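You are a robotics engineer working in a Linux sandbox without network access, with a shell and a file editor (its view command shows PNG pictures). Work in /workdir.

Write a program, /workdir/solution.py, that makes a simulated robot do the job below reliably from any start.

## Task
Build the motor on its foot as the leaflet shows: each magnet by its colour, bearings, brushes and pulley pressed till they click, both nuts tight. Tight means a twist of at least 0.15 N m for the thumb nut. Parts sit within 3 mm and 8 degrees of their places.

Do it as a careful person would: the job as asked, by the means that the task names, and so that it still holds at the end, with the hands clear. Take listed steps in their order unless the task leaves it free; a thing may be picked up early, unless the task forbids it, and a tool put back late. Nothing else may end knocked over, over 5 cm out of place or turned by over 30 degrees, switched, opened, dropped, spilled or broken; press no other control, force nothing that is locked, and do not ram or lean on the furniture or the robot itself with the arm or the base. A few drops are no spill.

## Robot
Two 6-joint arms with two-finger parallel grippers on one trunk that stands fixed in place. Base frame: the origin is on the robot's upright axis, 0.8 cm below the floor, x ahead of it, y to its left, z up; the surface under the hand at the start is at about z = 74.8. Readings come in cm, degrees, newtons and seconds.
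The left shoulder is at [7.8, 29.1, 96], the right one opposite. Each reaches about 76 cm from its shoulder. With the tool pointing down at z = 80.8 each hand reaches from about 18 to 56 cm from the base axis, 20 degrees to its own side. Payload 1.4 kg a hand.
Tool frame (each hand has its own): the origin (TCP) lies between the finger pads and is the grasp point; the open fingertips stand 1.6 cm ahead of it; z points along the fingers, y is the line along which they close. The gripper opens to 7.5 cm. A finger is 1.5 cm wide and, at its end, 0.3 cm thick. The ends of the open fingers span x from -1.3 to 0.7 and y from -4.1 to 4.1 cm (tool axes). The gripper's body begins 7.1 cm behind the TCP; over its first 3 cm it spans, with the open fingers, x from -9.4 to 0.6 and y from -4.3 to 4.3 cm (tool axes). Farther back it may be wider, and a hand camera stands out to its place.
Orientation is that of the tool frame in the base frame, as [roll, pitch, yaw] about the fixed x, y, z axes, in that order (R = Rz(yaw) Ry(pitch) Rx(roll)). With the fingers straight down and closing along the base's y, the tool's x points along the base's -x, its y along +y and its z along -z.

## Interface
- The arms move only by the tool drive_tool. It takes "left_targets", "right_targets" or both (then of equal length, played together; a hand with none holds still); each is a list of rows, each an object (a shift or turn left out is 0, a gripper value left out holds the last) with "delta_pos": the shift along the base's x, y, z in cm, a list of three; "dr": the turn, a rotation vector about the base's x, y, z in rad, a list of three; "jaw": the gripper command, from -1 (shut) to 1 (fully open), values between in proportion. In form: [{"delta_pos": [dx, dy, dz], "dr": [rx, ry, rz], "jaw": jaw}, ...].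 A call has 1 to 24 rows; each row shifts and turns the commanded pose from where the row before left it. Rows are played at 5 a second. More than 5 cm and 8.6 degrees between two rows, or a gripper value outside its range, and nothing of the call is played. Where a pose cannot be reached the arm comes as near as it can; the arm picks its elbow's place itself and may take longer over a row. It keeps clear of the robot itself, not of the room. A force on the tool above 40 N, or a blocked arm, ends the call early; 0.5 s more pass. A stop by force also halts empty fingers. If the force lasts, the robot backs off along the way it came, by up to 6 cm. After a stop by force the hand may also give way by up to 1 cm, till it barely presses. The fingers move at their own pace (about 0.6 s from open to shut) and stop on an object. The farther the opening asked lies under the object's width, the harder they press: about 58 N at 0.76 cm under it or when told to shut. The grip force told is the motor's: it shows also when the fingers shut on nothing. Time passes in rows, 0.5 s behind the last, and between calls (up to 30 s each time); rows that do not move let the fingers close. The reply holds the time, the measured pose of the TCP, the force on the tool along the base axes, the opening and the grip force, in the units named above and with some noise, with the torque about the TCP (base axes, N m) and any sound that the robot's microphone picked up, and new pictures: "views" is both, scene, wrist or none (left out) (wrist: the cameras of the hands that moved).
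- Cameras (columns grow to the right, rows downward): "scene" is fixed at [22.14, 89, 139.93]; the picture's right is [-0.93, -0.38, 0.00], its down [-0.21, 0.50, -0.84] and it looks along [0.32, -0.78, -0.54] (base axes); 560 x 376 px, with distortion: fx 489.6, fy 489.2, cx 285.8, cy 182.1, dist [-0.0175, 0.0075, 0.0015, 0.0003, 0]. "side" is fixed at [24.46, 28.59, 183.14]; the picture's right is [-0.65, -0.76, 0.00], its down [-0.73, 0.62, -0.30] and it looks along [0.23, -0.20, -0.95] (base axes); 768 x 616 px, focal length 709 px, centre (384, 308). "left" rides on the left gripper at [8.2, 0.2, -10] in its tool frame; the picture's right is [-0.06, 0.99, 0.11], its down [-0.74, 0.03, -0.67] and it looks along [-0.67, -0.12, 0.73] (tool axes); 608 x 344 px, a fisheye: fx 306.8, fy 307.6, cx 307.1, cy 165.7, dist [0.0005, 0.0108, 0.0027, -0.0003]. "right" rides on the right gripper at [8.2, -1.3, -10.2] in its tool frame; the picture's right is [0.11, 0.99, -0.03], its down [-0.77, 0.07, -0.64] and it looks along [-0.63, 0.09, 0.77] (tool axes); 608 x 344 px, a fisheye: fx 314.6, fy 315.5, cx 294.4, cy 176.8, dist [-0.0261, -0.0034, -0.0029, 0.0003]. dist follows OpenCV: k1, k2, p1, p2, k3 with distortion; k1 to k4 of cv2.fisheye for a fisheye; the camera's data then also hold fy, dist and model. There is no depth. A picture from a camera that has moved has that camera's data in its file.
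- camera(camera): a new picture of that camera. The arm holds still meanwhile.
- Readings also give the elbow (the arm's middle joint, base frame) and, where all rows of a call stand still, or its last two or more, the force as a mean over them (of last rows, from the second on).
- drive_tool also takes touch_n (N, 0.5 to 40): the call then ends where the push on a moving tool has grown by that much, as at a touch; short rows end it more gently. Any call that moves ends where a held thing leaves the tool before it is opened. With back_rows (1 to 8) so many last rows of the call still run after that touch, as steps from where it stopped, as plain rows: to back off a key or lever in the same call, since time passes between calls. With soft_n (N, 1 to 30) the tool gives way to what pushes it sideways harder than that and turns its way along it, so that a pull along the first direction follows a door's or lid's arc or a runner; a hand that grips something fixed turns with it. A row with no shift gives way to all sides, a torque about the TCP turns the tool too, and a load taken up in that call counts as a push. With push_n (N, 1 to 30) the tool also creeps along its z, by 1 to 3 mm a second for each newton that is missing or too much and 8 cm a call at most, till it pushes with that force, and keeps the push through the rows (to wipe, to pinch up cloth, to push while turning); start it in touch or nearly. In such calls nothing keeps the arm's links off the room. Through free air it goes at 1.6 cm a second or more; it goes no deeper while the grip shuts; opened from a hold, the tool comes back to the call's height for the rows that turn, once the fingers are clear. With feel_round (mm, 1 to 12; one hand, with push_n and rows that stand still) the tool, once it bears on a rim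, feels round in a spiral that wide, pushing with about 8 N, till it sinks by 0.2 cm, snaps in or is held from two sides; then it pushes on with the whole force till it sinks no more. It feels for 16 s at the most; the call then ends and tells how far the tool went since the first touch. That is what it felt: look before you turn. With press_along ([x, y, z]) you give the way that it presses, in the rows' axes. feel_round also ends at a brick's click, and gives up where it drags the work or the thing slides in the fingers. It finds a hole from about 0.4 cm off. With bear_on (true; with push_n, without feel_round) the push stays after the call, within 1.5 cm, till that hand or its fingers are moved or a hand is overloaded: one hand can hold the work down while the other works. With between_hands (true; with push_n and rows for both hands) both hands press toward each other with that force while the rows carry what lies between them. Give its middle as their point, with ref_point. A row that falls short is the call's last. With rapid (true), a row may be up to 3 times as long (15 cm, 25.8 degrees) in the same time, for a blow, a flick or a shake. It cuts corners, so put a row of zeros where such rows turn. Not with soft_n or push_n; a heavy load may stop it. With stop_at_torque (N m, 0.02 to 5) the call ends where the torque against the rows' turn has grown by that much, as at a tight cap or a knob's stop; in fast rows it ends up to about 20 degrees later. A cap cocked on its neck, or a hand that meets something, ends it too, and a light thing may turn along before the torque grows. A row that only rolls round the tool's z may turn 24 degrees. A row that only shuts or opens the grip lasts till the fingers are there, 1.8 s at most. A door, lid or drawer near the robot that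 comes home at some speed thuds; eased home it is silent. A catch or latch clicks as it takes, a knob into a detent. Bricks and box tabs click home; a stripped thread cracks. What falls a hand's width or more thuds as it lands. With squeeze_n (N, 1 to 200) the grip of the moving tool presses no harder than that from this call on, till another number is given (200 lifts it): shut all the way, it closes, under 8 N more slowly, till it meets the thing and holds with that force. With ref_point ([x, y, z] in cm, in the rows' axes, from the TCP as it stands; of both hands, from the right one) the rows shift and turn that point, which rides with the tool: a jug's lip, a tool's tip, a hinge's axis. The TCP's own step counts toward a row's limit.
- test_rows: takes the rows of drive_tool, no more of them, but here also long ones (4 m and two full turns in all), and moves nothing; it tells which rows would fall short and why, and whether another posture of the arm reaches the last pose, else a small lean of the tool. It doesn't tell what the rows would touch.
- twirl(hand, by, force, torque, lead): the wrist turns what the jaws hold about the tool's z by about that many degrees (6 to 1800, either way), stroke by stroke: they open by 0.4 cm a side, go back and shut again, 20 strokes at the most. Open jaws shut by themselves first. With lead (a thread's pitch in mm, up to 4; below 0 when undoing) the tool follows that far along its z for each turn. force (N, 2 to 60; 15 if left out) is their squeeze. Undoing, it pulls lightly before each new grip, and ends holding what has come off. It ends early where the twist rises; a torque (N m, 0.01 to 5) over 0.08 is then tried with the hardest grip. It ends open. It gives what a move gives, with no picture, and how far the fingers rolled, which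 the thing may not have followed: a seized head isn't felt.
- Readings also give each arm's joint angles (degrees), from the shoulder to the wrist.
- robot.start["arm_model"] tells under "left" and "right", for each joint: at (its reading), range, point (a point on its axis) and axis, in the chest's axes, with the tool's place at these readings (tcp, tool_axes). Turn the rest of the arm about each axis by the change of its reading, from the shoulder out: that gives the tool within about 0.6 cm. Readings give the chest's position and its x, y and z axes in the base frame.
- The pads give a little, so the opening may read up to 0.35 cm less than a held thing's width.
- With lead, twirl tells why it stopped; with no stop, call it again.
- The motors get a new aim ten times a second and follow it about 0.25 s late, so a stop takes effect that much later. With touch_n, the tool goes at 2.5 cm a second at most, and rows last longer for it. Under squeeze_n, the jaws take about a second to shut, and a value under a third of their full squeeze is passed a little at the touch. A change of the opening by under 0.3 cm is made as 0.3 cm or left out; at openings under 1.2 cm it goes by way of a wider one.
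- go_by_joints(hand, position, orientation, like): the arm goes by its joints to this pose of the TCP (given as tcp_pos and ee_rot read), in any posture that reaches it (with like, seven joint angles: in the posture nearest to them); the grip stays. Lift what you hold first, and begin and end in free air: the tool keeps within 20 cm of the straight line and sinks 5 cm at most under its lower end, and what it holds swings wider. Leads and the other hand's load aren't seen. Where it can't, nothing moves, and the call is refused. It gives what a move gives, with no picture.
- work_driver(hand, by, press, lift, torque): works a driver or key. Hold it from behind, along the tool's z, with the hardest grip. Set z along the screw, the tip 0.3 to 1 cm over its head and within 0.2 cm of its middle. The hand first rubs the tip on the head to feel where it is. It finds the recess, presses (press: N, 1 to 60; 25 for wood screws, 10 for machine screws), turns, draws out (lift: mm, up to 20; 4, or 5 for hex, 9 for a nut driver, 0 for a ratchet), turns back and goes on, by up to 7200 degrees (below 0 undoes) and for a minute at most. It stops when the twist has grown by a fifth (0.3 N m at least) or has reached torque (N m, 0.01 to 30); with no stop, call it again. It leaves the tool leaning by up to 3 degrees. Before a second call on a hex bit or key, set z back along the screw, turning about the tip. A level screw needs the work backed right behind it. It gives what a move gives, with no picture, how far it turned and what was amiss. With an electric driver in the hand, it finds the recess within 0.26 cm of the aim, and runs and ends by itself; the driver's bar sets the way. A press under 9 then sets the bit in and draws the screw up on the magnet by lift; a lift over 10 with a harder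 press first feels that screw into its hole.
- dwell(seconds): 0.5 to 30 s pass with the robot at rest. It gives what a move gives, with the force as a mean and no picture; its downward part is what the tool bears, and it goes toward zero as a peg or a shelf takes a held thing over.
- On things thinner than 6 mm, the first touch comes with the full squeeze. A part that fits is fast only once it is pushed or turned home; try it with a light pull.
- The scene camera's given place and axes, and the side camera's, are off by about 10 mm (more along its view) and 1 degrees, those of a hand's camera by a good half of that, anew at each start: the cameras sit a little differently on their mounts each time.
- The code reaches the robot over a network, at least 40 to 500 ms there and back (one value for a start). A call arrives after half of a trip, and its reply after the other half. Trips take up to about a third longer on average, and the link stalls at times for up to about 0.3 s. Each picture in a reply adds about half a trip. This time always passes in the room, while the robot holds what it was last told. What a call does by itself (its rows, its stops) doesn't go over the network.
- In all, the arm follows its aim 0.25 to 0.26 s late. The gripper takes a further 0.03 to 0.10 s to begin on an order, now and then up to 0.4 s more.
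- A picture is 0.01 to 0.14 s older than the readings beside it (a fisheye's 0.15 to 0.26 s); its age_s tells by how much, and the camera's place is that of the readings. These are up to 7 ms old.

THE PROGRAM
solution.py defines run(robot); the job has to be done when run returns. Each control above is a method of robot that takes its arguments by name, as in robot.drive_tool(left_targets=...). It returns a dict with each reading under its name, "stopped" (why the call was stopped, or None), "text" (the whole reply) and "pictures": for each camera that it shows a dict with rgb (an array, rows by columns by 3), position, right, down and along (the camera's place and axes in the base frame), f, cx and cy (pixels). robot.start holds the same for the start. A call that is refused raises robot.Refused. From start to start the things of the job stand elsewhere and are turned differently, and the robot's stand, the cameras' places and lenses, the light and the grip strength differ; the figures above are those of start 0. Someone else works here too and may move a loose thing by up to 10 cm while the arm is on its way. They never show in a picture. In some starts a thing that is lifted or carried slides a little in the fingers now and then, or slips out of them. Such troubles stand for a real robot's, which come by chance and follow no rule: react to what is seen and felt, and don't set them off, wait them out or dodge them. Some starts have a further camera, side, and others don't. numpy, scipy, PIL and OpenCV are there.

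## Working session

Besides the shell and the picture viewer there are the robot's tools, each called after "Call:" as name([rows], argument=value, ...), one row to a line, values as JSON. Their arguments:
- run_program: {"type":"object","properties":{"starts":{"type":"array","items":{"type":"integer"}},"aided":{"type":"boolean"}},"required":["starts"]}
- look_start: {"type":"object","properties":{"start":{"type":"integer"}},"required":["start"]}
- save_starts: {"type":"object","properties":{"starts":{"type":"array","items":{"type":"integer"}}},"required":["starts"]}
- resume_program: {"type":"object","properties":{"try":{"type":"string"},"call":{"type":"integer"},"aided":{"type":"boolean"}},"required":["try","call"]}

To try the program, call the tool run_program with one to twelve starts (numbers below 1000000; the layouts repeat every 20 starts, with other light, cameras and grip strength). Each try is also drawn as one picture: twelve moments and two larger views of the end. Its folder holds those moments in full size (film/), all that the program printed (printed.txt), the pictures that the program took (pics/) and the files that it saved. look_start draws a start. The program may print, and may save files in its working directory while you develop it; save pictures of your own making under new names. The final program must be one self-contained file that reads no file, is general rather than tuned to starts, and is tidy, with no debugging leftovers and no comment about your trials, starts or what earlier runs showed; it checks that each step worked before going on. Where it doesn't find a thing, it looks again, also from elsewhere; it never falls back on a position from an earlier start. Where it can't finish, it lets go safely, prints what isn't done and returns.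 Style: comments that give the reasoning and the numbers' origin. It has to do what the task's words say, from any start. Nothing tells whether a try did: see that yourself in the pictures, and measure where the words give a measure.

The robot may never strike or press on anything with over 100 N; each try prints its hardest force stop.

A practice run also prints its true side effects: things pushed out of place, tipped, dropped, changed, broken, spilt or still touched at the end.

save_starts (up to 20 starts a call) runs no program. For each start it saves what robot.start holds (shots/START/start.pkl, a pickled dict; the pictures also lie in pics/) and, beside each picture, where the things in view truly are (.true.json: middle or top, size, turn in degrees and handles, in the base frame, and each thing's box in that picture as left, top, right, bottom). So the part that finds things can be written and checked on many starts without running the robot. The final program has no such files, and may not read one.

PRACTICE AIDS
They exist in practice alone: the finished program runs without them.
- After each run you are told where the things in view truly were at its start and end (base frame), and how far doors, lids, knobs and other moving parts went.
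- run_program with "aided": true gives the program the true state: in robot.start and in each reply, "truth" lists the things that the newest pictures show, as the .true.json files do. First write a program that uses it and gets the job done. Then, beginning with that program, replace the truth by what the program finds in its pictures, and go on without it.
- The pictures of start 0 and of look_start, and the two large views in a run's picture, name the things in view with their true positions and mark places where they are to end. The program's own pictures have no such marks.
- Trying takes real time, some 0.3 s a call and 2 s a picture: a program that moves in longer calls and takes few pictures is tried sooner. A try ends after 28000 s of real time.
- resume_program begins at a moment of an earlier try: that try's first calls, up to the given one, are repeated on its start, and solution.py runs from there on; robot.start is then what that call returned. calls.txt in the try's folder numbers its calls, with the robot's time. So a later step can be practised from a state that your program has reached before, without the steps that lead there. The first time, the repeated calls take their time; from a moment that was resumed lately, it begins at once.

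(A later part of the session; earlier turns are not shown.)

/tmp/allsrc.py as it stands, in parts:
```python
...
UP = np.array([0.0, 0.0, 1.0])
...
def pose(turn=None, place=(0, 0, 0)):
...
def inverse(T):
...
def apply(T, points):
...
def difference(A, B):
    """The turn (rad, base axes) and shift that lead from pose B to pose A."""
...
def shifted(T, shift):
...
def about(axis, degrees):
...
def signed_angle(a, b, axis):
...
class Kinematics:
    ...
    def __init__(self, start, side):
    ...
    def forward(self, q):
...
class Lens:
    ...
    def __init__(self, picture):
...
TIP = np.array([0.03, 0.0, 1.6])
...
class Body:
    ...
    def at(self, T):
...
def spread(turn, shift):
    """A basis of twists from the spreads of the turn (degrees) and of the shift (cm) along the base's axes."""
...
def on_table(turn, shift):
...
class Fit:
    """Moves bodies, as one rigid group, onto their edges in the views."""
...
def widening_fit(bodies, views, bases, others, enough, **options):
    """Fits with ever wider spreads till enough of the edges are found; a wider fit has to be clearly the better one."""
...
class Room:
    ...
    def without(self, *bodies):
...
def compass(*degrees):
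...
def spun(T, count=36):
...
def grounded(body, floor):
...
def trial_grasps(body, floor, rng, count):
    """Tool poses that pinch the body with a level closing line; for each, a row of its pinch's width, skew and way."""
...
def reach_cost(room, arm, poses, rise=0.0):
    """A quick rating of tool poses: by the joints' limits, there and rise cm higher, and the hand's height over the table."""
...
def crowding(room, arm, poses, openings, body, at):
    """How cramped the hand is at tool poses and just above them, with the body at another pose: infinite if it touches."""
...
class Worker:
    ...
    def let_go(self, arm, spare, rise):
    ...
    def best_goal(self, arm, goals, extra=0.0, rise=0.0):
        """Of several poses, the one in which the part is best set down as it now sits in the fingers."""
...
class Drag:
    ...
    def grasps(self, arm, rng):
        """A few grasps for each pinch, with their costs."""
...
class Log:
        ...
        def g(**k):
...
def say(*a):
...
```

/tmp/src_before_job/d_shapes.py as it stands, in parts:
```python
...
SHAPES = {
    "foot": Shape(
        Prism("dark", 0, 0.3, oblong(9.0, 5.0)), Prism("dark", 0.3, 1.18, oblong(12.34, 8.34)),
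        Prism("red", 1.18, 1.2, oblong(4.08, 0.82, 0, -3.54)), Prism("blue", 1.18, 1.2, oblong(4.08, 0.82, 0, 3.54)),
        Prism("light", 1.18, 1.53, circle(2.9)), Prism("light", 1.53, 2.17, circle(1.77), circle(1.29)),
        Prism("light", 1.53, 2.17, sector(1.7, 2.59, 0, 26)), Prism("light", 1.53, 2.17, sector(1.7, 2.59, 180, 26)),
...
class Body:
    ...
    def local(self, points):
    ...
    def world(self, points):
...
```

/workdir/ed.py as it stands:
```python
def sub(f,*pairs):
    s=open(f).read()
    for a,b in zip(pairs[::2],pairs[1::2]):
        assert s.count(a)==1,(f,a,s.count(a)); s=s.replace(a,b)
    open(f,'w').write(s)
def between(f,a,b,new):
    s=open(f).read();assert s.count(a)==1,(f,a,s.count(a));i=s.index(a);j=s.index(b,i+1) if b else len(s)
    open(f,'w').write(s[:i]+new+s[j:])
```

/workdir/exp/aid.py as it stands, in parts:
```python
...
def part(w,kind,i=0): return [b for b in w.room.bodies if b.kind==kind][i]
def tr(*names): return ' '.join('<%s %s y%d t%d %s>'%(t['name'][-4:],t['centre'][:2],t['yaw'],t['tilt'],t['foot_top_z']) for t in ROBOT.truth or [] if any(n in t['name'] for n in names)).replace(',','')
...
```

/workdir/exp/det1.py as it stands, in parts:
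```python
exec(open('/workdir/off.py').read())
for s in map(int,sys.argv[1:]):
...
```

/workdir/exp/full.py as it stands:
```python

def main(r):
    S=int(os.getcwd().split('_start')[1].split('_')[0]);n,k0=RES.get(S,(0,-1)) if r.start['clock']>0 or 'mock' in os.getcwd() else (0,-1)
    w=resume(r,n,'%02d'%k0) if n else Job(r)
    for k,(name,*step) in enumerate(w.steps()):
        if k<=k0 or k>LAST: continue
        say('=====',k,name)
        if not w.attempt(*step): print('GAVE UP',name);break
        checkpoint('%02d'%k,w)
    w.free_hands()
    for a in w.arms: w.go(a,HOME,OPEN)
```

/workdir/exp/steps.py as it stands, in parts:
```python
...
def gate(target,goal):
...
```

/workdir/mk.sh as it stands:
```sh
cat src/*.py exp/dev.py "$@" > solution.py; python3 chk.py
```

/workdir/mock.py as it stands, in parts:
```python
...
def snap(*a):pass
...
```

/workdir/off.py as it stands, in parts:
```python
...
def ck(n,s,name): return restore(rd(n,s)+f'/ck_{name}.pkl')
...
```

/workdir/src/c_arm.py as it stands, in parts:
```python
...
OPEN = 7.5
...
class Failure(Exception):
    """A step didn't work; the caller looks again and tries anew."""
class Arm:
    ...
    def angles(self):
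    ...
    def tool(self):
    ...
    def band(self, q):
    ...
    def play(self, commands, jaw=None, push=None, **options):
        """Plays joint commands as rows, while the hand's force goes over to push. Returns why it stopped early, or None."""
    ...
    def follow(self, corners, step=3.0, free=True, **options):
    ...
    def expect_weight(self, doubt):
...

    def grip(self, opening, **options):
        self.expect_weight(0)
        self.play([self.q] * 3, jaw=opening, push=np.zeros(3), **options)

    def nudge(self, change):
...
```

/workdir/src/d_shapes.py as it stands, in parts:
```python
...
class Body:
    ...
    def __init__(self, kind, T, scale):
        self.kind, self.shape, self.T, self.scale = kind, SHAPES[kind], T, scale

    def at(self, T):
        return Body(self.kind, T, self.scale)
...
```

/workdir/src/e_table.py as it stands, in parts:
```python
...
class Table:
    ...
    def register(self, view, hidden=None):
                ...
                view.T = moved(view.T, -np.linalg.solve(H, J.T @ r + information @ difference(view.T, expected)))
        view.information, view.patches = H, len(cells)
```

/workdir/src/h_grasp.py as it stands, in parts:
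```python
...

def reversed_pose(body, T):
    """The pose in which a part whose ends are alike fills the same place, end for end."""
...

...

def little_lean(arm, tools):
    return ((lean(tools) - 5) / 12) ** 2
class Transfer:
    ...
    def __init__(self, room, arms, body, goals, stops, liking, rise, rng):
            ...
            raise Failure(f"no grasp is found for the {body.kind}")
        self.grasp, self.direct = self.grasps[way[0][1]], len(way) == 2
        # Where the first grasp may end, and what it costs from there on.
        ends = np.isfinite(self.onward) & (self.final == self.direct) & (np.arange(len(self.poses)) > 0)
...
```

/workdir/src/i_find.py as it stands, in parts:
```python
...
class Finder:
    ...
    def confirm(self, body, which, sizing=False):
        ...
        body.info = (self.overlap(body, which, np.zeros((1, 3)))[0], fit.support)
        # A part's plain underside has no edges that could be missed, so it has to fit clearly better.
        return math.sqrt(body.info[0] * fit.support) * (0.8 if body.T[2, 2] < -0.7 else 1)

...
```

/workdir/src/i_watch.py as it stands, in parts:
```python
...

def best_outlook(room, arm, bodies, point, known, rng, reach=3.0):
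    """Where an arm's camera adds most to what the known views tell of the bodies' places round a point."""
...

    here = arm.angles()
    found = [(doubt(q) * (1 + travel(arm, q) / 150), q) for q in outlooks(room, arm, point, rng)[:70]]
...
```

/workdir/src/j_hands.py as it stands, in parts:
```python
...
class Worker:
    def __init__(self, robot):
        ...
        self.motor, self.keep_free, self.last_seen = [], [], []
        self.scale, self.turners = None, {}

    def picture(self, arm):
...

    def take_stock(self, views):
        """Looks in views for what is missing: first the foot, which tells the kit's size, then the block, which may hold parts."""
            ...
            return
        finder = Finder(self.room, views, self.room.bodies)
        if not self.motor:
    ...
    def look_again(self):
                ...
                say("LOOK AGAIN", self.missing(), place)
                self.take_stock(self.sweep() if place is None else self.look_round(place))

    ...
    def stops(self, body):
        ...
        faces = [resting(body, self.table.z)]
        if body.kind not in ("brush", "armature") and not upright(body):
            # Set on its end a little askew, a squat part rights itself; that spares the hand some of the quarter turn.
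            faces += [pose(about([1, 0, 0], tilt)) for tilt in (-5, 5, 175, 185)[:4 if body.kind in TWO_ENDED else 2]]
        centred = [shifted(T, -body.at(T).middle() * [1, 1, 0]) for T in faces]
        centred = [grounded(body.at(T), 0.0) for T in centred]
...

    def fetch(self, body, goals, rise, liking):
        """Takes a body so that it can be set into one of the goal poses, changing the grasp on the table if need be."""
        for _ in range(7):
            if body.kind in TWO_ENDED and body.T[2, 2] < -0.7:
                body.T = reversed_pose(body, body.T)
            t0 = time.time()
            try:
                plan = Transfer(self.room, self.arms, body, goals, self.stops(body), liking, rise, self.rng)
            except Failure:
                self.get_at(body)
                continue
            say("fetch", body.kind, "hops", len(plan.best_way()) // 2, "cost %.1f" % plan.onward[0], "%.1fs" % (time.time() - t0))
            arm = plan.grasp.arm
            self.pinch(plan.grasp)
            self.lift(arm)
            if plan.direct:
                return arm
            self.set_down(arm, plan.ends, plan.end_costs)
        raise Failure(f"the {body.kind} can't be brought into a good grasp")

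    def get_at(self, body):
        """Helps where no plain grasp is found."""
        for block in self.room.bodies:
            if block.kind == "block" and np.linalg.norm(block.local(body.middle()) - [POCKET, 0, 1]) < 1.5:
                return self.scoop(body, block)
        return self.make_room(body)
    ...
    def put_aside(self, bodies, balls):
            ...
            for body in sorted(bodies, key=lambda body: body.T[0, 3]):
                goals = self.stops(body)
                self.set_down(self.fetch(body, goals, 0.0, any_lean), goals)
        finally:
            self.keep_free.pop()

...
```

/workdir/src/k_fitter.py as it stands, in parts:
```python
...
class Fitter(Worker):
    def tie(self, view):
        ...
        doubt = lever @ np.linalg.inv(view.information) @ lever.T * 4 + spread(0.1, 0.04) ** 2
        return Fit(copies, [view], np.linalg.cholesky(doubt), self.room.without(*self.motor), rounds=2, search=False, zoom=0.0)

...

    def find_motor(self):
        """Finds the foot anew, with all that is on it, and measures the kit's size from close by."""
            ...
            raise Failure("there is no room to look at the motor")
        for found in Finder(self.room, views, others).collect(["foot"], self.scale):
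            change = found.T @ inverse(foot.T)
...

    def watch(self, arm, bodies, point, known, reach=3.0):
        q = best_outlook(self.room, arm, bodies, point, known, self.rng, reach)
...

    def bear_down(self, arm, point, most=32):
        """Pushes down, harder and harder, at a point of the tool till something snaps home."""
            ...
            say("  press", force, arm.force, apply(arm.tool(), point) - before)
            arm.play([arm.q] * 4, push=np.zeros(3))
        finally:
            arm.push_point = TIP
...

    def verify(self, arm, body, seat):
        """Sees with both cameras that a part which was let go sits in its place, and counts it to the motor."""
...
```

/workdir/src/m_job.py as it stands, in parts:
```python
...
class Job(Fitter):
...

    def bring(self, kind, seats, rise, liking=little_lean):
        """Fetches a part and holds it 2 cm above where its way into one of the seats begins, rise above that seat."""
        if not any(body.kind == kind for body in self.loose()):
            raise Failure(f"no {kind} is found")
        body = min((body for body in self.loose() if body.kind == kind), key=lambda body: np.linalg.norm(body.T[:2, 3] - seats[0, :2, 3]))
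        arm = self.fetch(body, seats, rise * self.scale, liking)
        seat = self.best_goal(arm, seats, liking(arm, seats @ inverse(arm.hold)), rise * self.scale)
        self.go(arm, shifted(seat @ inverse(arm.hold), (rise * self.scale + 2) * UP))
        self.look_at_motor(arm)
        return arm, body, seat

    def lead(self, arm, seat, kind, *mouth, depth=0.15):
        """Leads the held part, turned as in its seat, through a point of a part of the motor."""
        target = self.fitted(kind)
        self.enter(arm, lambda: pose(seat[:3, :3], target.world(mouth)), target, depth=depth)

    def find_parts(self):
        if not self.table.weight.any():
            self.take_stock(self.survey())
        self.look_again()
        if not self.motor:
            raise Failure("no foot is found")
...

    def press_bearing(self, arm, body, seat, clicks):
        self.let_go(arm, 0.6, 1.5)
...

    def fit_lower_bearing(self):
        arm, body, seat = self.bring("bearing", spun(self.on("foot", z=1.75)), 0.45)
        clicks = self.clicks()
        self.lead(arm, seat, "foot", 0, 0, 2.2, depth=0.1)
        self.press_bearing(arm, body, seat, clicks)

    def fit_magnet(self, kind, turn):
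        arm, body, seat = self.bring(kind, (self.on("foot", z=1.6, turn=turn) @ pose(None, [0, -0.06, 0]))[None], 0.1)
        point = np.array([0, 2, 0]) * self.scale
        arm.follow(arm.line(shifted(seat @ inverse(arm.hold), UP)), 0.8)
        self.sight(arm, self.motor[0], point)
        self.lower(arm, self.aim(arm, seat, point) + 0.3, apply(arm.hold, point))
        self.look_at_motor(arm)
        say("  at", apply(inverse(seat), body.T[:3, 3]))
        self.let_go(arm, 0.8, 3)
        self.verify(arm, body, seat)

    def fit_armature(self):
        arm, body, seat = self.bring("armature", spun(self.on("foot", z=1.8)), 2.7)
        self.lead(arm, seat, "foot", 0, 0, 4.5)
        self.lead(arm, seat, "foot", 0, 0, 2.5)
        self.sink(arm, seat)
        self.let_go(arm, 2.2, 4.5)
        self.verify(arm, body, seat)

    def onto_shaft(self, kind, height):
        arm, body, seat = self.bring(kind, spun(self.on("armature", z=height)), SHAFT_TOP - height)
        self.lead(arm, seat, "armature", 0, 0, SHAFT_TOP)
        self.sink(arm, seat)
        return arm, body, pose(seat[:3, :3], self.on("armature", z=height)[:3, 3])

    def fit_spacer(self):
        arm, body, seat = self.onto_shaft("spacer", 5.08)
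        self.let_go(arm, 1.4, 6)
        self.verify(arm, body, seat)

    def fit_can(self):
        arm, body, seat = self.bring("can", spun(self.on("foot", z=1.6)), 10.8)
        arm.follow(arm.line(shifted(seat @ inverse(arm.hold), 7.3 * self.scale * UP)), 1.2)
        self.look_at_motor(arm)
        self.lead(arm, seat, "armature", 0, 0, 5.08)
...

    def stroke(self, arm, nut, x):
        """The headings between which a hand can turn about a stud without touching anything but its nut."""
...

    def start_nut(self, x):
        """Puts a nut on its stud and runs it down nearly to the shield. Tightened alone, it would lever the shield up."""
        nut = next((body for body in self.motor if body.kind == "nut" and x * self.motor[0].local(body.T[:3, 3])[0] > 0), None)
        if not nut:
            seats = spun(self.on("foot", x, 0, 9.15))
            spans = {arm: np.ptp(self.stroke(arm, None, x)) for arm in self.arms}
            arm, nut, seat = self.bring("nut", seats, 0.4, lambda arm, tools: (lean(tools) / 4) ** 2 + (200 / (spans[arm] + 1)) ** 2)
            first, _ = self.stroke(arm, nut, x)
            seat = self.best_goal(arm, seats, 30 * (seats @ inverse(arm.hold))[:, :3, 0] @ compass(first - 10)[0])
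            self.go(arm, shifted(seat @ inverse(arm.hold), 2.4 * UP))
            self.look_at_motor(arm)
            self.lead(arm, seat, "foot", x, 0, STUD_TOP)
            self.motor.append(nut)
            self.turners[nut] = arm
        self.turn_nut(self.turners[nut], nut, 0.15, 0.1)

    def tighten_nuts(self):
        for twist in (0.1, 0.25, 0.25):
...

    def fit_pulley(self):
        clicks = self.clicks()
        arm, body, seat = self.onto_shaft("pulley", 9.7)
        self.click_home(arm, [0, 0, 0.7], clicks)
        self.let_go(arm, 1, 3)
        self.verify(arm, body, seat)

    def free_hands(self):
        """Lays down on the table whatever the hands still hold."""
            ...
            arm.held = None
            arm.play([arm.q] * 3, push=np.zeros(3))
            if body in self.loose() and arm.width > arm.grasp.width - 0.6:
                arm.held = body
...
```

```bash
cd /workdir && export OMP_NUM_THREADS=1 && cat > /tmp/e.py <<'E'
import sys;sys.path.insert(0,'/workdir')
from ed import *
f='src/i_find.py'
sub(f,'''        # A part's plain underside has no edges that could be missed, so it has to fit clearly better.
        return math.sqrt(body.info[0] * fit.support) * (0.8 if body.T[2, 2] < -0.7 else 1)''',
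'''        # A true part shows a third of its edges or more. Its plain underside has few that could be missed, so it has to fit better.
        return math.sqrt(body.info[0] * fit.support) * min(3 * fit.support, 1) * (0.8 if body.T[2, 2] < -0.7 else 1)''')

f='src/d_shapes.py'
sub(f,'''        self.kind, self.shape, self.T, self.scale = kind, SHAPES[kind], T, scale
''','''        self.kind, self.shape, self.T, self.scale = kind, SHAPES[kind], T, scale
        self.tried = False             # a magnet that has been tried on the foot is known end from end
''')

f='src/c_arm.py'
sub(f,'''    def grip(self, opening, **options):
        self.expect_weight(0)
        self.play([self.q] * 3, jaw=opening, push=np.zeros(3), **options)
''','''    def grip(self, opening=None):
        """Sets the opening, and takes off whatever force the hand exerts, by 5 N a row at most."""
        self.expect_weight(0)
        self.play([self.q] * max(3, int(np.linalg.norm(self.push) / 5) + 2), jaw=opening, push=np.zeros(3))

    def wiggle(self):
        """Circles the wrist by a little more than its friction, so that a bevel can guide the held part."""
        turns = np.linspace(0, 5 * math.pi, 18)
        swings = np.outer(np.cos(turns), np.eye(6)[3]) + np.outer(np.sin(turns), np.eye(6)[4]) + np.outer(np.sin(0.6 * turns), np.eye(6)[5])
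        self.play([*self.command + swings * (self.band(self.q) + 1.5 * np.sin(turns / 5)[:, None]), self.command])
''')

f='src/i_watch.py'
between(f,'def best_outlook','    here = arm.angles()','''def insights(room, views, body, point, reach):
    return sum((insight(view, body, room.bodies, point, reach) for view in views), np.eye(3) / 0.3 ** 2)


def best_outlook(room, arm, bodies, point, known, rng, reach):
    """Where an arm's camera adds most to what the known views tell of the bodies' places round a point."""
    before = [insights(room, known, body, point, reach) for body in bodies]

    def doubt(q):
        view = Outlook(arm, arm.kin.forward(q), OPEN)
        return sum(np.trace(np.linalg.inv(H + insight(view, body, room.bodies, point, reach))) for body, H in zip(bodies, before))

''')

f='src/h_grasp.py'
sub(f,'''def little_lean(arm, tools):''','''def seeing_lean(arm, tools):
    """With its camera's side low, a hand sees little of what is under it."""
    return (lean(tools) / np.where(lean(tools) > 0, 24, 50)) ** 2 + np.where(lean(tools) > 48, np.inf, 0)


def little_lean(arm, tools):''')

f='src/j_hands.py'
sub(f,'''    def take_stock(self, views):''','''    def take_stock(self, views, near=None):''',
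"finder = Finder(self.room, views, self.room.bodies)","finder = Finder(self.room, views, self.room.bodies, near)",
"self.take_stock(self.sweep() if place is None else self.look_round(place))","self.take_stock(self.sweep() if place is None else self.look_round(place), place)",
"        self.scale, self.turners = None, {}\n","        self.scale, self.turners, self.sway = None, {}, 1.5\n")
sub(f,'''            faces += [pose(about([1, 0, 0], tilt)) for tilt in (-5, 5, 175, 185)[:4 if body.kind in TWO_ENDED else 2]]
''','''            faces += [pose(about([1, 0, 0], tilt)) for tilt in (-5, 5, 175, 185)[:4 if either_end(body) else 2]]
        if body.tried:
            faces += [pose(about([1, 0, 0], tilt)) for tilt in (-90, 90)]
''')
between(f,'    def fetch(self','    def get_at','''    def fetch(self, body, goals, rise, liking):
        """Takes a body so that it can be set into one of the goal poses, changing the grasp on the table if need be."""
        for _ in range(7):
            if either_end(body) and body.T[2, 2] < -0.7:
                body.T = reversed_pose(body, body.T)
            ends = np.vstack([goals, reversed_pose(body, goals)]) if either_end(body) and not upright(body) else goals
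            t0 = time.time()
            try:
                plan = Transfer(self.room, self.arms, body, ends, self.stops(body), liking, rise, self.rng)
            except Failure:
                self.get_at(body)
                continue
            say("fetch", body.kind, "hops", len(plan.best_way()) // 2, "cost %.1f" % plan.onward[0], "%.1fs" % (time.time() - t0))
            arm = plan.grasp.arm
            self.pinch(plan.grasp)
            self.lift(arm)
            if not plan.direct:
                self.set_down(arm, plan.ends, plan.end_costs)
                continue
            if either_end(body) and plan.goal[2, 2] < -0.7:
                arm.hold, body.T = reversed_pose(body, arm.hold), reversed_pose(body, body.T)
            return arm
        raise Failure(f"the {body.kind} can't be brought into a good grasp")

''')
sub(f,'''                goals = self.stops(body)
                self.set_down(''','''                goals = self.stops(body)
                if is_round(body):
                    goals = goals[goals[:, 2, 2] > 0.7]            # on its side it would roll off
                self.set_down(''')
f='src/h_grasp.py'
sub(f,'''def reversed_pose(body, T):''','''def either_end(body):
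    return body.kind in TWO_ENDED and not body.tried


def reversed_pose(body, T):''',
"        self.grasp, self.direct = self.grasps[way[0][1]], len(way) == 2\n","        self.grasp, self.direct, self.goal = self.grasps[way[0][1]], len(way) == 2, self.poses[way[-1][0]]\n")

f='src/k_fitter.py'
between(f,'        return Fit(copies, [view], np.linalg.cholesky','    def find_motor','''        return Fit(copies, [view], np.linalg.cholesky(doubt), self.room.without(*self.motor), 3 - view.sure, not view.sure, zoom=0.0)

    def look_at_motor(self, arm, shaken=0.0):
        """A view whose pose is tied to the motor's edges, so that errors of the table's map drop out.

        If the hand may have shaken the motor by some cm, or its edges are missed, the motor is first found anew.
        """
        view = self.look(arm)
        fit = self.tie(view)
        if view.sure and (shaken or fit.support < 0.27):
            bases = [on_table(8 * shift, shift) for shift in (max(shaken, 0.05), 0.35, 1.2)]
            wide = widening_fit(self.motor, [view], bases, self.room.without(*self.motor), 0.3)
            if np.abs(wide.twist * [6, 6, 6, 1, 1, 1]).max() > 0.1 or wide.support < 0.27:
                say("  motor moved", wide.twist[2:5] * [57, 1, 1], "sup %.2f %.2f" % (fit.support, wide.support), wide.count, view.patches)
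            fit = self.tie(view)
        if fit.support < 0.17 and fit.count > 60:
            self.views = [view]
            snap(self, "lost")
            raise Failure("the motor isn't where it was")
        view.T, view.fit = inverse(fit.change) @ view.T, fit
        arm.believe(view.T @ inverse(arm.mount))
        return view

''')
sub(f,'Finder(self.room, views, others).collect','Finder(self.room, views, others, foot.T[:3, 3]).collect')
sub('src/e_table.py',"view.information, view.patches = H, len(cells)","view.information, view.sure = H, len(cells) > 15\n        view.patches = len(cells)")
between(f,'    def watch(self','    def bear_down','''    def watch(self, arm, bodies, point, known, reach):
        q = best_outlook(self.room, arm, bodies, point, known, self.rng, reach)
        if q is not None:
            self.go(arm, q, OPEN)
        return self.look_at_motor(arm)

    def aim(self, arm, goal, point, care):
        """Sets the held part so that the shoulder alone lowers it to the pose goal(). Returns how high above that it is."""
        inside, tilt = apply(arm.hold, point), 1.0 if arm.held.shape.radius > 4 else 2.0
        for patience in (0.8, 1.1, 1.4, 1.8, 2.4, np.inf):
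            T = goal()
            if is_round(arm.held):
                T = T @ pose(about(UP, signed_angle(T[:3, 0], arm.held.T[:3, 0], T[:3, 2])))
            T, way = T @ inverse(arm.hold), arm.sinking(inside) / arm.sinking(inside)[2]
            miss, askew = apply(arm.tool(), inside) - apply(T, inside), np.degrees(difference(arm.tool(), T)[:3])
            height, before = miss[2], arm.q
            if max(np.linalg.norm(miss - way * height) / care, np.linalg.norm(askew) / tilt, abs(height - 0.5) / 0.2) < patience:
                break
            if height < 0.15 or np.linalg.norm(miss - way * 0.45) > 0.5:
                arm.follow(arm.line(shifted(T, 1.3 * UP), shifted(T, 0.5 * way)), 0.6, free=height > 0.15)
            else:
                arm.trim(shifted(T, way * np.clip(height, 0.35, 0.6)), inside, across=care, along=0.2, tilt=tilt, tries=2)
            if arm.q is before:
                break
            self.look_at_motor(arm)
        say("  aimed", patience, miss - way * height, "h %.2f" % height, askew)
        return height

    def sight(self, arm, target, point):
        """Measures, with both cameras, the held part and the loose part that it is to go onto."""
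        body, reach = arm.held, max(3.0, arm.held.shape.radius)
        views, loose = [self.look_at_motor(arm, 0.05)], [body] + [target] * (target.kind == "armature" and self.sway > 0.3)
        for _ in range(2):
            views.append(self.watch(arm.other, [body, target], apply(body.T, point), views, reach))
            vague = max(np.linalg.inv(insights(self.room, views, each, apply(body.T, point), reach))[:2, :2].trace() for each in loose) ** 0.5
            say("  vague %.3f" % vague)
            if vague < 0.08:
                break
        if target.kind == "armature":
            if self.sway < 1:
                target.T = pose(None, self.motor[0].world([0, 0, self.motor[0].local(target.T[:3, 3])[2]]))
            basis = spread((self.sway, self.sway, 0), (0.02 * self.sway, 0.02 * self.sway, 0.05))
            fit = Fit([target], views, basis, self.room.without(target), rounds=4, pivot=target.T[:3, 3])
            say("  armature", fit.twist * [57, 57, 57, 1, 1, 1], "sup %.2f" % fit.support, target.T[:2, 2] * 57)
        self.measure_hold(arm, views)
        self.views = views

    def offer(self, arm, gate, target, point=(0, 0, 0), care=0.04):
        """Measures and aims the held part above the pose gate(), and lowers it by 7 mm more than it takes to get there."""
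        arm.follow(arm.line(*(shifted(gate() @ inverse(arm.hold), height * UP) for height in (1.3, 0.7))), 0.8)
        self.sight(arm, target, point)
        self.lower(arm, self.aim(arm, gate, point, care) + 0.7, apply(arm.hold, point))

    def enter(self, arm, gate, target, depth, seat=None):
        """Leads the held part into an opening, and on to a seat if there is one; gate() is its pose at the mouth."""
        def is_in():
            self.look_at_motor(arm)
            sunk = gate()[:3, 3] - arm.held.T[:3, 3]
            say("  enter", shift, "at", -sunk)
            return sunk[2] > depth and np.linalg.norm(sunk[:2]) < 0.6

        for shift in ((0, 0), (0, 0), (0.09, 0), (-0.09, 0), (0, 0.09), (0, -0.09)):
            self.offer(arm, lambda: shifted(gate(), [*shift, 0]), target)
            snap(self, arm.held.kind)
            if not is_in():
                arm.wiggle()
                if not is_in():
                    continue
            if seat is None or self.sink(arm, seat) < 0.5:
                return
        raise Failure(f"the {arm.held.kind} doesn't go in")

    def sink(self, arm, seat):
        """Slides the held part down its guide to a pose; returns how far above that it ends."""
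        for binding in (False, True, True):
            self.slide(arm, (seat[2, 3] - arm.held.T[2, 3] - 0.25) * UP, 0.5, free=False)
            if binding:
                arm.wiggle()
            self.look_at_motor(arm)
            height = arm.held.T[2, 3] - seat[2, 3]
            say("  sunk to", arm.held.T[:3, 3] - seat[:3, 3])
            if height < 0.25:
                break
        return height

''')
sub(f,"            arm.play([arm.q] * 4, push=np.zeros(3))\n","            arm.grip()\n")
sub(f,'''    def verify(self''','''    def click_home(self, body, seat, clicks, height, opening):
        """Presses on a part that stands in its seat's mouth till there are more clicks, and counts it to the motor."""
        body.T = shifted(seat, np.clip(body.T[2, 3] - seat[2, 3], 0, 0.3) * UP)
        for _ in range(3):
            if self.clicks() <= clicks:
                self.press(body, height, opening)
        if self.clicks() <= clicks:
            raise Failure(f"the {body.kind} doesn't click")
        body.T = seat
        self.motor.append(body)

    def clicks(self):
        return sum(arm.clicks for arm in self.arms)

    def verify(self''')
E
python3 /tmp/e.py; grep -n "seat" src/m_job.py | wc -l
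```

```text
58
```

```bash
cd /workdir && export OMP_NUM_THREADS=1 && cat > /tmp/e.py <<'E'
import sys;sys.path.insert(0,'/workdir')
from ed import *
f='src/m_job.py'
between(f,'    def clicks(self):','    def find_parts','''    def bring(self, kind, seats, rise, liking=little_lean):
        """Fetches a part and holds it 2 cm above where its way into one of the seats begins, rise above that seat.

        The chosen seat is returned as a function, since it moves along when the motor is pushed.
        """
        foot, bodies = self.motor[0], [body for body in self.loose() if body.kind == kind]
        if not bodies:
            raise Failure(f"no {kind} is found")
        body = min(bodies, key=lambda body: np.linalg.norm(body.T[:2, 3] - seats[0, :2, 3]))
        arm = self.fetch(body, seats, rise * self.scale, liking)
        seat = inverse(foot.T) @ self.best_goal(arm, seats, liking(arm, seats @ inverse(arm.hold)), rise * self.scale)
        self.go(arm, shifted(foot.T @ seat @ inverse(arm.hold), (rise * self.scale + 2) * UP))
        self.look_at_motor(arm)
        return arm, body, lambda: foot.T @ seat

    def lead(self, arm, seat, kind, *mouth, depth=0.15, home=False):
        """Leads the held part, turned as in its seat, through a point of a part of the motor."""
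        target = self.fitted(kind)
        self.enter(arm, lambda: pose(seat()[:3, :3], target.world(mouth)), target, depth, seat() if home else None)

''')
between(f,'    def press_bearing','    def stroke','''    def fit_lower_bearing(self):
        arm, body, seat = self.bring("bearing", spun(self.on("foot", z=1.73)), 0.45)
        clicks = self.clicks()
        self.lead(arm, seat, "foot", 0, 0, 2.2, depth=0.1)
        self.let_go(arm, 0.6, 1.5)
        self.click_home(body, seat, clicks, 0.8, 1.3)

    def try_magnet(self, arm, seat):
        """Sets the held magnet squarely into its seat, and tells whether it snaps on."""
        clicks, point = self.clicks(), np.array([0, 2, 0]) * self.scale
        for _ in range(3):
            self.offer(arm, seat, self.motor[0], point, 0.06)
            self.look_at_motor(arm)
            miss = apply(arm.held.T, point) - apply(seat(), point)
            say("  magnet at", miss, difference(arm.held.T, seat())[:3] * 57, self.clicks() - clicks, tr(arm.held.kind))
            if self.clicks() <= clicks:
                self.bear_down(arm, apply(arm.hold, point), 11)
            if self.clicks() > clicks or np.linalg.norm(miss * [1, 1, 0.4]) < 0.13:
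                break
        return self.clicks() > clicks

    def fit_magnet(self, kind, turn):
        """A magnet's ends look alike, but it only snaps on one way up. If it stays loose, it is turned end for end."""
        for last in (False, False, True):
            arm, body, seat = self.bring(kind, self.on("foot", z=1.6, turn=turn)[None], 0.1, seeing_lean)
            if self.try_magnet(arm, seat) or last:
                break
            body.tried, body.T, arm.hold = True, reversed_pose(body, body.T), reversed_pose(body, arm.hold)
            self.lift(arm)
            stops = self.stops(body)
            self.set_down(arm, stops, 3 * np.abs(stops[:, 2, 2]))
        self.let_go(arm, 0.8, 3)
        self.verify(arm, body, seat())

    def fit_armature(self):
        arm, body, seat = self.bring("armature", spun(self.on("foot", z=1.8)), 2.7)
        self.lead(arm, seat, "foot", 0, 0, 4.5)
        self.lead(arm, seat, "foot", 0, 0, 2.5, depth=0.05, home=True)
        self.let_go(arm, 2.2, 4.5)
        self.verify(arm, body, seat())

    def onto_shaft(self, kind, height):
        arm, body, seat = self.bring(kind, spun(self.on("armature", z=height)), SHAFT_TOP - height)
        self.lead(arm, seat, "armature", 0, 0, SHAFT_TOP, home=True)
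        return arm, body, pose(seat()[:3, :3], self.on("armature", z=height)[:3, 3])

    def fit_spacer(self):
        arm, body, seat = self.onto_shaft("spacer", 5.08)
        self.let_go(arm, 1.4, 6)
        self.verify(arm, body, seat)

    def fit_can(self):
        arm, body, seat = self.bring("can", spun(self.on("foot", z=1.6)), 10.8)
        arm.follow(arm.line(shifted(seat() @ inverse(arm.hold), 7.3 * self.scale * UP)), 1.2)
        self.look_at_motor(arm)
        self.lead(arm, seat, "armature", 0, 0, 5.08)
        self.lead(arm, seat, "foot", 0, 0, 6.0, home=True)
        self.let_go(arm, 2, 7)
        self.verify(arm, body, seat())

    def fit_shield(self):
        arm, body, seat = self.bring("shield", spun(self.on("foot", z=7.78), 2), 4.9)
        self.lead(arm, seat, "armature", 0, 0, SHAFT_TOP)
        # The shield draws the shaft upright, but for the play in its hole.
        for kind, height in (("armature", 1.8), ("spacer", 6.88)):
            self.fitted(kind).T = self.on("foot", z=height)
        self.lead(arm, seat, "foot", 0, 0, STUD_TOP, home=True)
        self.let_go(arm, 2, 5)
        self.verify(arm, body, seat())
        self.sway = 0.7

    def fit_upper_bearing(self):
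        clicks = self.clicks()
        arm, body, _ = self.onto_shaft("bearing", 7.1)
        self.let_go(arm, 0.6, 1.5)
        self.click_home(body, lambda: self.on("shield", z=0.84), clicks, 0.8, 1.3)
        self.sway = 0.25

    def fit_brush(self, y):
        arm, body, seat = self.bring("brush", spun(self.on("shield", y=y, z=-0.82), 2), 1.67, seeing_lean)
        clicks = self.clicks()
        self.lead(arm, lambda: shifted(seat(), 0.15 * UP), "shield", 0, y, 0.85, home=True)
        self.bear_down(arm, apply(arm.hold, UP), 26)
        self.let_go(arm, 0.6, 4)
        self.click_home(body, seat, clicks, 2.95, 0.0)

''')
between(f,'    def start_nut','    def tighten_nuts','''    def start_nut(self, x):
        """Puts a nut on its stud and runs it down nearly to the shield. Tightened alone, it would lever the shield up."""
        nut = next((body for body in self.motor if body.kind == "nut" and x * self.motor[0].local(body.T[:3, 3])[0] > 0), None)
        if not nut:
            strokes = {arm: self.stroke(arm, None, x) for arm in self.arms}

            def liking(arm, tools):
                first, last = strokes[arm]
                return (lean(tools) / 4) ** 2 + (200 / (first - last + 1)) ** 2 + 8 + 8 * tools[:, :3, 0] @ compass(first - 10)[0]

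            arm, nut, seat = self.bring("nut", spun(self.on("foot", x, 0, 9.15)), 0.4, liking)
            self.lead(arm, seat, "foot", x, 0, STUD_TOP)
            self.motor.append(nut)
            self.turners[nut] = arm
        self.turn_nut(self.turners[nut], nut, 0.15, 0.14)

''')
between(f,'    def fit_pulley','    def free_hands','''    def fit_pulley(self):
        clicks = self.clicks()
        arm, body, _ = self.onto_shaft("pulley", 9.85)
        self.bear_down(arm, apply(arm.hold, 0.7 * UP), 29)
        self.let_go(arm, 1, 3)
        self.click_home(body, lambda: self.on("armature", z=9.7), clicks, 1.4, 1.3)

''')
sub(f,"            arm.play([arm.q] * 3, push=np.zeros(3))\n","            arm.grip()\n")
f='src/k_fitter.py'
sub(f,"body.T = shifted(seat, np.clip(body.T[2, 3] - seat[2, 3], 0, 0.3) * UP)","body.T = shifted(seat(), 0.15 * UP)",
'''        body.T = seat
        self.motor.append(body)

    def clicks''','''        body.T = seat()
        self.motor.append(body)

    def clicks''')
E
python3 /tmp/e.py; grep -h -A3 "sunk to" runs/023_start[02]/say.txt | grep -B1 "press " | sed 's/  */ /g' | cut -c1-90 | grep -v "^--"; cat mkall.sh mk2.sh exp/mockx.py | cut -c1-220; cat exp/cfg.py
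```

```text
#1036 t1557 TEXT ['heard: snap'] ['heard']
#1036 t1557 press 17 [ 3.3 3.3 17.8] [-0.03 -0.03 -0.28]
#1278 t1884 TEXT ['heard: snap'] ['heard']
#1278 t1884 press 17 [ 1.3 0. 13.6] [-0.39 0.22 -0.5 ]
#1350 t2010 TEXT ['heard: snap'] ['heard']
#1350 t2010 press 17 [ 1.8 0.9 14.9] [-0.33 -0.23 -0.53]
#2504 t3943 TEXT ['heard: snap'] ['heard']
#2504 t3943 press 20 [ 0. -0.8 17.2] [-0.02 0.14 -0.33]
#1050 t1460 TEXT ['heard: snap'] ['heard']
#1050 t1460 press 20 [ 0.1 0.8 20.4] [-0.07 -0.06 -0.21]
#1153 t1573 TEXT ['heard: snap'] ['heard']
#1153 t1573 press 20 [-0.8 -0.2 17.5] [ 0. -0.38 -0.36]
#1282 t1723 TEXT ['heard: snap'] ['heard']
#1282 t1723 press 17 [-1.1 -0.4 14.9] [-0.03 -0.37 -0.42]
#2058 t3184 TEXT ['heard: snap'] ['heard']
#2058 t3184 press 20 [ 1.5 -0.4 17.2] [ 0.06 0.03 -0.22]
# mock many starts
printf '%s\n' "$@" | xargs -P2 -I{} sh -c 'OMP_NUM_THREADS=1 N=2000 python3 mock.py {} > /tmp/m{}.txt 2>&1'
for s in "$@"; do echo "S$s: $(grep -E "${G:-drag |make room|CRASH|NOROUTE|OUTLOOK|Error|FAIL|GAVE}" /tmp/m$s.txt | sed 's/^#[0-9]* t[0-9]* //; s/ <.*//; s/  */ /g' | cut -c1-${C:-130} | uniq | head -${T:-8} | tr '\n' '|
# mock summary: mk2.sh START
OMP_NUM_THREADS=1 N=900 python3 mock.py $1 | grep -E "${G:-====|make room|fetch|CRASH|TRANSFER|NOROUTE|OUTLOOK|Error|Fail|, line}" | cut -c1-${C:-110} | tail -${T:-50}
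_route=Room.route
def route(s,arm,goal,width):
    o=_route(s,arm,goal,width)
    if o is None:
        for q in (arm.angles(),goal):
            B=arm_balls(arm,q,width);g=s.gaps(B,(arm.held,));print('NOROUTE',arm.side,q.round(),arm.kin.solve(arm.kin.forward(q))[1].round(),g.min().round(2),g.argmin(),B[g.argmin()],s.arm_gaps(arm,B).min().round(1))
    return o
Room.route=route
Arm.strain=lambda s,q,f:np.zeros(6)
_play=Arm.play
def play(s,c,jaw=None,push=None,**k):
    o=_play(s,c,jaw,push,**k)
    if push is not None and push[2]<-10: s.reply['heard']='snap'
    return o
Arm.play=play

_ol=outlooks
def outlooks(room,arm,point,rng,*a,**k):
    o=_ol(room,arm,point,rng,*a,**k)
    if len(o)<3: print('OUTLOOKS',len(o),arm.side,point,arm.other.angles().round(),arm.other.tool()[:3,0].round(2))
    return o

_ti=Transfer.__init__
def ti(s,*a):
    try:_ti(s,*a)
    except Failure:
        F=np.isfinite(s.costs);print('TRANSFER fail',s.body.kind,s.body.T[:3,3],'start ok',F[0].sum(),'tested',s.tested[0].sum(),'goal ok',F[s.final].sum(),'stops',F[1:][~s.final[1:]].sum(),len(s.poses),'onward',s.onward
Transfer.__init__=ti

def land(s,arm,point=TIP): s.lower(arm,.5)
Worker.land=land

def take_stock(w,views):
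    if not w.motor:
        if S%20 in [*range(15),18]:
            o=_rs(f'/workdir/runs/{13 if S%20 in(0,7,12,18) else 21:03d}_start{S%20}/ck_survey.pkl')[0];w.table.weight=o.table.weight;w.table.z=o.table.z
            w.room.bodies=[Body(*b) for b in pickle.load(open(f'/tmp/found{S%20}.pkl','rb'))];w.scale=w.room.bodies[0].scale;w.room.map_unknown()
        else: populate(w,views,M.start['truth'])
        w.motor=[part(w,'foot')];w.rng=np.random.default_rng(S)
Worker.take_stock=take_stock
Worker.look_again=lambda w:0
Worker.forget=lambda w,b:0
Finder.__init__=lambda *a:None
Finder.collect=lambda *a:[]
_sc=Worker.scoop
def sc(w,*a): EXPECT.update(left=1.1,right=1.1);_sc(w,*a);EXPECT.clear()
Worker.scoop=sc
_sw=Job.swing
def sw(w,arm,p,*a,**k):
    _sw(w,arm,p,*a,**k)
    if k: arm.torque=np.array([0,0,.15+max(0,9.15-w.motor[0].local(p)[2])*8])
Job.swing=sw
def play(s,c,jaw=None,push=None,**k):
    o=_play(s,c,jaw,push,**k)
    if push is not None and push[2]<-10: s.clicks+=1
    return o
Arm.play=play
RES={};LAST=99;TRIES=4
```

```bash
cd /workdir && export OMP_NUM_THREADS=1 && sed -i 's/^def take_stock(w,views):/def take_stock(w,views,*a):/; s/if push is not None and push\[2\]<-10: s.clicks+=1/if push is not None and push[2]<(-4 if s.held and s.held.tried else -12): s.clicks+=1/' exp/mockx.py && echo 'Body.tried=False;Worker.sway=1.5;View.sure=True' >> exp/aid.py && sh mk.sh exp/aid.py exp/full.py exp/cfg.py && time G="fetch [rb][el][du]|make room|CRASH|NOROUTE|OUTLOOK|Error|FAIL|GAVE|TRANSFER" T=12 C=100 sh mkall.sh 7 1
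```

```text
S7: TRANSFER fail red magnet [49.78 24.13 79.2 ] start ok 400 tested 300 goal ok 94 stops 7312 218 onwar|TRANSFER fail red magnet [49.78 24.13 79.2 ] start ok 400 tested 300 goal ok 76 stops 7578 218 onwar|TRANSFER fail red magnet [49.78 24.13 79.2 ] start ok 400 tested 300 goal ok 82 stops 7487 218 onwar|TRANSFER fail red magnet [49.78 24.13 79.2 ] start ok 400 tested 300 goal ok 72 stops 7547 218 onwar|TRANSFER fail red magnet [49.78 24.13 79.2 ] start ok 400 tested 300 goal ok 74 stops 7418 218 onwar|TRANSFER fail red magnet [49.78 24.13 79.2 ] start ok 400 tested 300 goal ok 77 stops 7125 218 onwar|TRANSFER fail red magnet [49.78 24.13 79.2 ] start ok 400 tested 300 goal ok 94 stops 7728 218 onwar|TRANSFER fail red magnet [49.78 24.13 79.2 ] start ok 400 tested 300 goal ok 83 stops 7366 218 onwar|TRANSFER fail red magnet [49.78 24.13 79.2 ] start ok 400 tested 300 goal ok 98 stops 7251 218 onwar|TRANSFER fail red magnet [49.78 24.13 79.2 ] start ok 400 tested 300 goal ok 89 stops 7367 218 onwar|TRANSFER fail red magnet [49.78 24.13 79.2 ] start ok 400 tested 300 goal ok 71 stops 7360 218 onwar|TRANSFER fail red magnet [49.78 24.13 79.2 ] start ok 400 tested 300 goal ok 76 stops 7415 218 onwar| #271
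S1: TRANSFER fail red magnet [ 34.2 -13.04 77.7 ] start ok 800 tested 300 goal ok 84 stops 20137 218 onw|TRANSFER fail red magnet [ 34.2 -13.04 77.7 ] start ok 800 tested 300 goal ok 79 stops 20080 218 onw|TRANSFER fail red magnet [ 34.2 -13.04 77.7 ] start ok 800 tested 300 goal ok 79 stops 20533 218 onw|TRANSFER fail red magnet [ 34.2 -13.04 77.7 ] start ok 800 tested 300 goal ok 87 stops 20179 218 onw|TRANSFER fail red magnet [ 34.2 -13.04 77.7 ] start ok 800 tested 300 goal ok 76 stops 20424 218 onw|TRANSFER fail red magnet [ 34.2 -13.04 77.7 ] start ok 800 tested 300 goal ok 89 stops 20276 218 onw|TRANSFER fail red magnet [ 34.2 -13.04 77.7 ] start ok 800 tested 300 goal ok 95 stops 20247 218 onw|TRANSFER fail red magnet [ 34.2 -13.04 77.7 ] start ok 800 tested 300 goal ok 93 stops 20282 218 onw|TRANSFER fail red magnet [ 34.2 -13.04 77.7 ] start ok 800 tested 300 goal ok 102 stops 20129 218 on|TRANSFER fail red magnet [ 34.2 -13.04 77.7 ] start ok 800 tested 300 goal ok 82 stops 20450 218 onw|TRANSFER fail red magnet [ 34.2 -13.04 77.7 ] start ok 800 tested 300 goal ok 83 stops 20189 218 onw|TRANSFER fail red magnet [ 34.2 -13.04 77.7 ] start ok 800 tested 300 goal ok 81 stops 20294 218 onw| #280
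real	0m39.180s
user	1m13.414s
sys	0m2.425s
```

```bash
cd /workdir && export OMP_NUM_THREADS=1 && cat > /tmp/e.py <<'E'
import sys;sys.path.insert(0,'/workdir')
from ed import *
sub('src/j_hands.py',"for tilt in (-90, 90)]","for tilt in (-106, -74, 74, 106)]")
sub('src/h_grasp.py','''def little_lean(arm, tools):''','''def backward_lean(arm, tools):
    """From this lean a hand can also lay its part on its side."""
    return ((lean(tools) + 34) / 20) ** 2


def little_lean(arm, tools):''')
sub('src/m_job.py',"[None], 0.1, seeing_lean)","[None], 0.1, backward_lean)")
E
python3 /tmp/e.py; sh mk.sh exp/aid.py exp/full.py exp/cfg.py && time G="pick [rb][el][du]|make room|CRASH|NOROUTE|OUTLOOK|Error|FAIL|GAVE|TRANSFER" T=16 C=32 sh mkall.sh 7 1
```

```text
S7: TRANSFER fail red magnet [49.77 |GAVE UP the red magnet|pick red magnet left lean 17 ope|pick red magnet left lean 47 ope|pick red magnet left lean -13 op|make room red magnet []|FAILURE the red magnet can't be |make room red magnet []|FAILURE the red magnet can't be |make room red magnet []|FAILURE the red magnet can't be |make room red magnet []|FAILURE the red magnet can't be | #272
S1: TRANSFER fail red magnet [ 34.17|GAVE UP the red magnet|pick red magnet right lean 40 op|pick red magnet right lean 47 op|pick red magnet right lean -7 op|make room red magnet []|FAILURE the red magnet can't be |make room red magnet []|FAILURE the red magnet can't be |make room red magnet []|FAILURE the red magnet can't be |make room red magnet []|FAILURE the red magnet can't be | #281
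real	0m42.038s
user	1m16.554s
sys	0m2.597s
```

```bash
cd /workdir && export OMP_NUM_THREADS=1 && python3 - <<'E'
from ed import *
sub('src/j_hands.py','''("brush", "armature") and not upright(body):''','''("brush", "armature") and body.T[2, 2] < 0.7:''')
E
cat > t_.py <<'E'
from off import *
for s in (7,1):
    w=ck(23,s,'02');b=part(w,'red magnet');seat=w.on('foot',z=1.6,turn=180);print(s,w.motor[0].T[:2,3],w.motor[0].T[:2,0])
    P,R=trial_grasps(b.at(seat),0,w.rng,1500);L=lean(P);H=np.linalg.inv(P)@seat;bins=np.arange(-50,70,10)
    def show(n,ok): print('  ',n,np.histogram(L[ok],bins)[0])
    ok=np.zeros(len(P),bool)
    for a in w.arms:
        c=reach_cost(w.room,a,P);i=np.flatnonzero(np.isfinite(c));c[i]+=crowding(w.room,a,P[i],5.0,b,seat);ok|=np.isfinite(c);show(a.side,np.isfinite(c))
    for t in (-112,-106,-90,-74,74,90,106,112):
        T=pose(about([1,0,0],t),[45,-15,0]);T=grounded(b.at(T),w.table.z);o=np.zeros(len(P),bool)
        for k in range(0,360,60): o|=np.isfinite(reach_cost(w.room,w.arms[1],pose(about(UP,k)@T[:3,:3],T[:3,3])@np.linalg.inv(H)))
        show(t,o)
    if s==1: break
print(bins)
E
python3 t_.py | head -13
```

```text
7 [34.59  5.44] [1.   0.09]
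   left [ 0  0  0 43 73 60 17  0  0  0  7]
   right [ 0  0  0  0  0  0  0 16 56 62 60]
   -112 [0 0 0 0 0 0 0 0 0 0 0]
   -106 [0 0 0 0 0 0 0 0 0 0 0]
   -90 [68  0  0  0  0  0  0  0  0  0 15]
   -74 [68 70 67  0  0  0  0  0 16 54 69]
   74 [71 75 32  0  0  0  0  0  0 55 60]
   90 [0 0 0 0 0 0 0 0 0 0 0]
   106 [0 0 0 0 0 0 0 0 0 0 0]
   112 [0 0 0 0 0 0 0 0 0 0 0]
1 [34.75  0.27] [-1.    0.02]
   left [ 0  0  0  0  0  0  0 11 49 67 76]
```

```bash
cd /workdir && export OMP_NUM_THREADS=1 && python3 - <<'E'
from ed import *
between('src/h_grasp.py','def backward_lean','def little_lean','''def wide_lean(arm, tools):
    """From 36 degrees either side of its middle lean, a hand can also lay its part on its side."""
    return np.minimum(((np.abs(lean(tools) - 9) - 36) / 6) ** 2, 2) + np.where(lean(tools) > 50, np.inf, 0)


''')
sub('src/m_job.py','backward_lean','wide_lean')
E
sh mk.sh exp/aid.py exp/full.py exp/cfg.py && time G="pick [rb][el][du]|make room|CRASH|NOROUTE|OUTLOOK|Error|FAIL|GAVE|TRANSFER" T=16 C=32 sh mkall.sh 7 1
```

```text
S7: TRANSFER fail red magnet [49.78 |GAVE UP the red magnet|pick red magnet left lean 17 ope|pick red magnet left lean 47 ope|pick red magnet left lean -4 ope|make room red magnet []|FAILURE the red magnet can't be |make room red magnet []|FAILURE the red magnet can't be |make room red magnet []|FAILURE the red magnet can't be |make room red magnet []|FAILURE the red magnet can't be | #271
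S1: TRANSFER fail red magnet [ 34.2 |GAVE UP the red magnet|pick red magnet right lean 40 op|pick red magnet right lean 47 op|pick red magnet right lean 3 ope|make room red magnet []|FAILURE the red magnet can't be |make room red magnet []|FAILURE the red magnet can't be |make room red magnet []|FAILURE the red magnet can't be |make room red magnet []|FAILURE the red magnet can't be | #282
real	0m56.679s
user	1m37.411s
sys	0m3.102s
```

```bash
cd /workdir && export OMP_NUM_THREADS=1 && cat > t_.py <<'E'
from off import *
w=ck(23,1,'02');b=part(w,'red magnet');seat=w.on('foot',z=1.6,turn=180)
b.tried=True;b.T=grounded(b.at(pose(about([1,0,0],180),[34.2,-13,0])),w.table.z)
st=w.stops(b);s=Transfer.__new__(Transfer)
try: s.__init__(w.room,w.arms,b,seat[None],st,wide_lean,.1,w.rng);print([(round(s.poses[p][2,2],2),round(s.poses[p][2,1],2),round(lean(s.poses[p]@inverse(s.grasps[g].hold)))) for p,g in s.best_way()])
except Failure as e: print(e,len(s.best_way()),s.onward[0])
F=np.isfinite(s.costs);tip=np.array([b.at(g.hold).local(TIP)[2] for g in s.grasps])
key=s.poses[:,2,1:3].round(2)
for k in np.unique(key,axis=0):
    m=(key==k).all(1);print(k,m.sum(),'low end',F[m][:,tip<2].any(0).sum(),'top end',F[m][:,tip>2.4].any(0).sum(),'onward %.1f'%s.onward[m].min())
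E
python3 t_.py
```

```text
no grasp is found for the red magnet 0 inf
[-0.96 -0.28] 72 low end 249 top end 0 onward inf
[-0.96  0.28] 72 low end 0 top end 71 onward 4.6
[-0.09  1.  ] 72 low end 0 top end 273 onward 4.7
[ 0. -1.] 73 low end 800 top end 0 onward inf
[-0.  1.] 1 low end 0 top end 84 onward 0.0
[0.09 1.  ] 72 low end 0 top end 273 onward 4.7
[ 0.96 -0.28] 72 low end 103 top end 0 onward inf
[0.96 0.28] 72 low end 0 top end 67 onward 4.6
```

```bash
cd /workdir && export OMP_NUM_THREADS=1 && python3 - <<'E'
from ed import *
between('src/h_grasp.py','def wide_lean','def little_lean','')
sub('src/m_job.py','wide_lean','seeing_lean')
between('src/m_job.py','            body.tried, body.T, arm.hold','        self.let_go(arm, 0.8, 3)','''            self.lift(arm)
            # Let go 12 degrees short of lying, it sinks flat.
            sides = self.placings(body, [pose(about([1, 0, 0], tilt)) for tilt in (-78, 78)])
            stops = np.vstack([sides, self.stops(body)])
            self.set_down(arm, stops, 3 * stops[:, 2, 2])
            if upright(body):
                self.set_down(self.fetch(body, sides, 0.0, any_lean), sides)
            body.tried, body.T = True, reversed_pose(body, body.T)
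''')
sub('src/j_hands.py','''("brush", "armature") and body.T[2, 2] < 0.7:''','''("brush", "armature") and not upright(body):''',
'''        if body.tried:
            faces += [pose(about([1, 0, 0], tilt)) for tilt in (-106, -74, 74, 106)]
''','''        return self.placings(body, faces)

    def placings(self, body, faces):
''')
E
sh mk.sh exp/aid.py exp/full.py exp/cfg.py && time G="pick [rb][el][du]|make room|CRASH|NOROUTE|OUTLOOK|Error|FAIL|GAVE|TRANSFER" T=16 C=32 sh mkall.sh 7 1
```

```text
S7: TRANSFER fail brush [57.98 -8.35|GAVE UP the first brush|pick red magnet left lean 17 ope|pick red magnet left lean 47 ope|pick red magnet left lean -4 ope|pick red magnet left lean -37 op|pick red magnet left lean 16 ope|pick red magnet right lean 47 op|pick red magnet left lean 3 open|pick blue magnet right lean 17 o|pick blue magnet right lean 42 o|pick blue magnet right lean 1 op|pick blue magnet right lean -43 |pick blue magnet right lean 20 o|pick blue magnet right lean -29 |pick blue magnet right lean -1 o| #766
S1: TRANSFER fail brush [ 62.74 -23.|TRANSFER fail brush [ 47.2 -12.3|GAVE UP the first brush|pick red magnet right lean 40 op|pick red magnet right lean 47 op|pick red magnet right lean 3 ope|pick red magnet right lean 51 op|pick red magnet right lean 17 op|pick red magnet right lean 49 op|pick red magnet right lean -4 op|pick blue magnet right lean 49 o|pick blue magnet right lean 21 o|pick blue magnet right lean 58 o|pick blue magnet right lean 9 op|pick blue magnet right lean 49 o|pick blue magnet left lean 10 op| #796
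real	1m30.016s
user	2m48.896s
sys	0m2.639s
```

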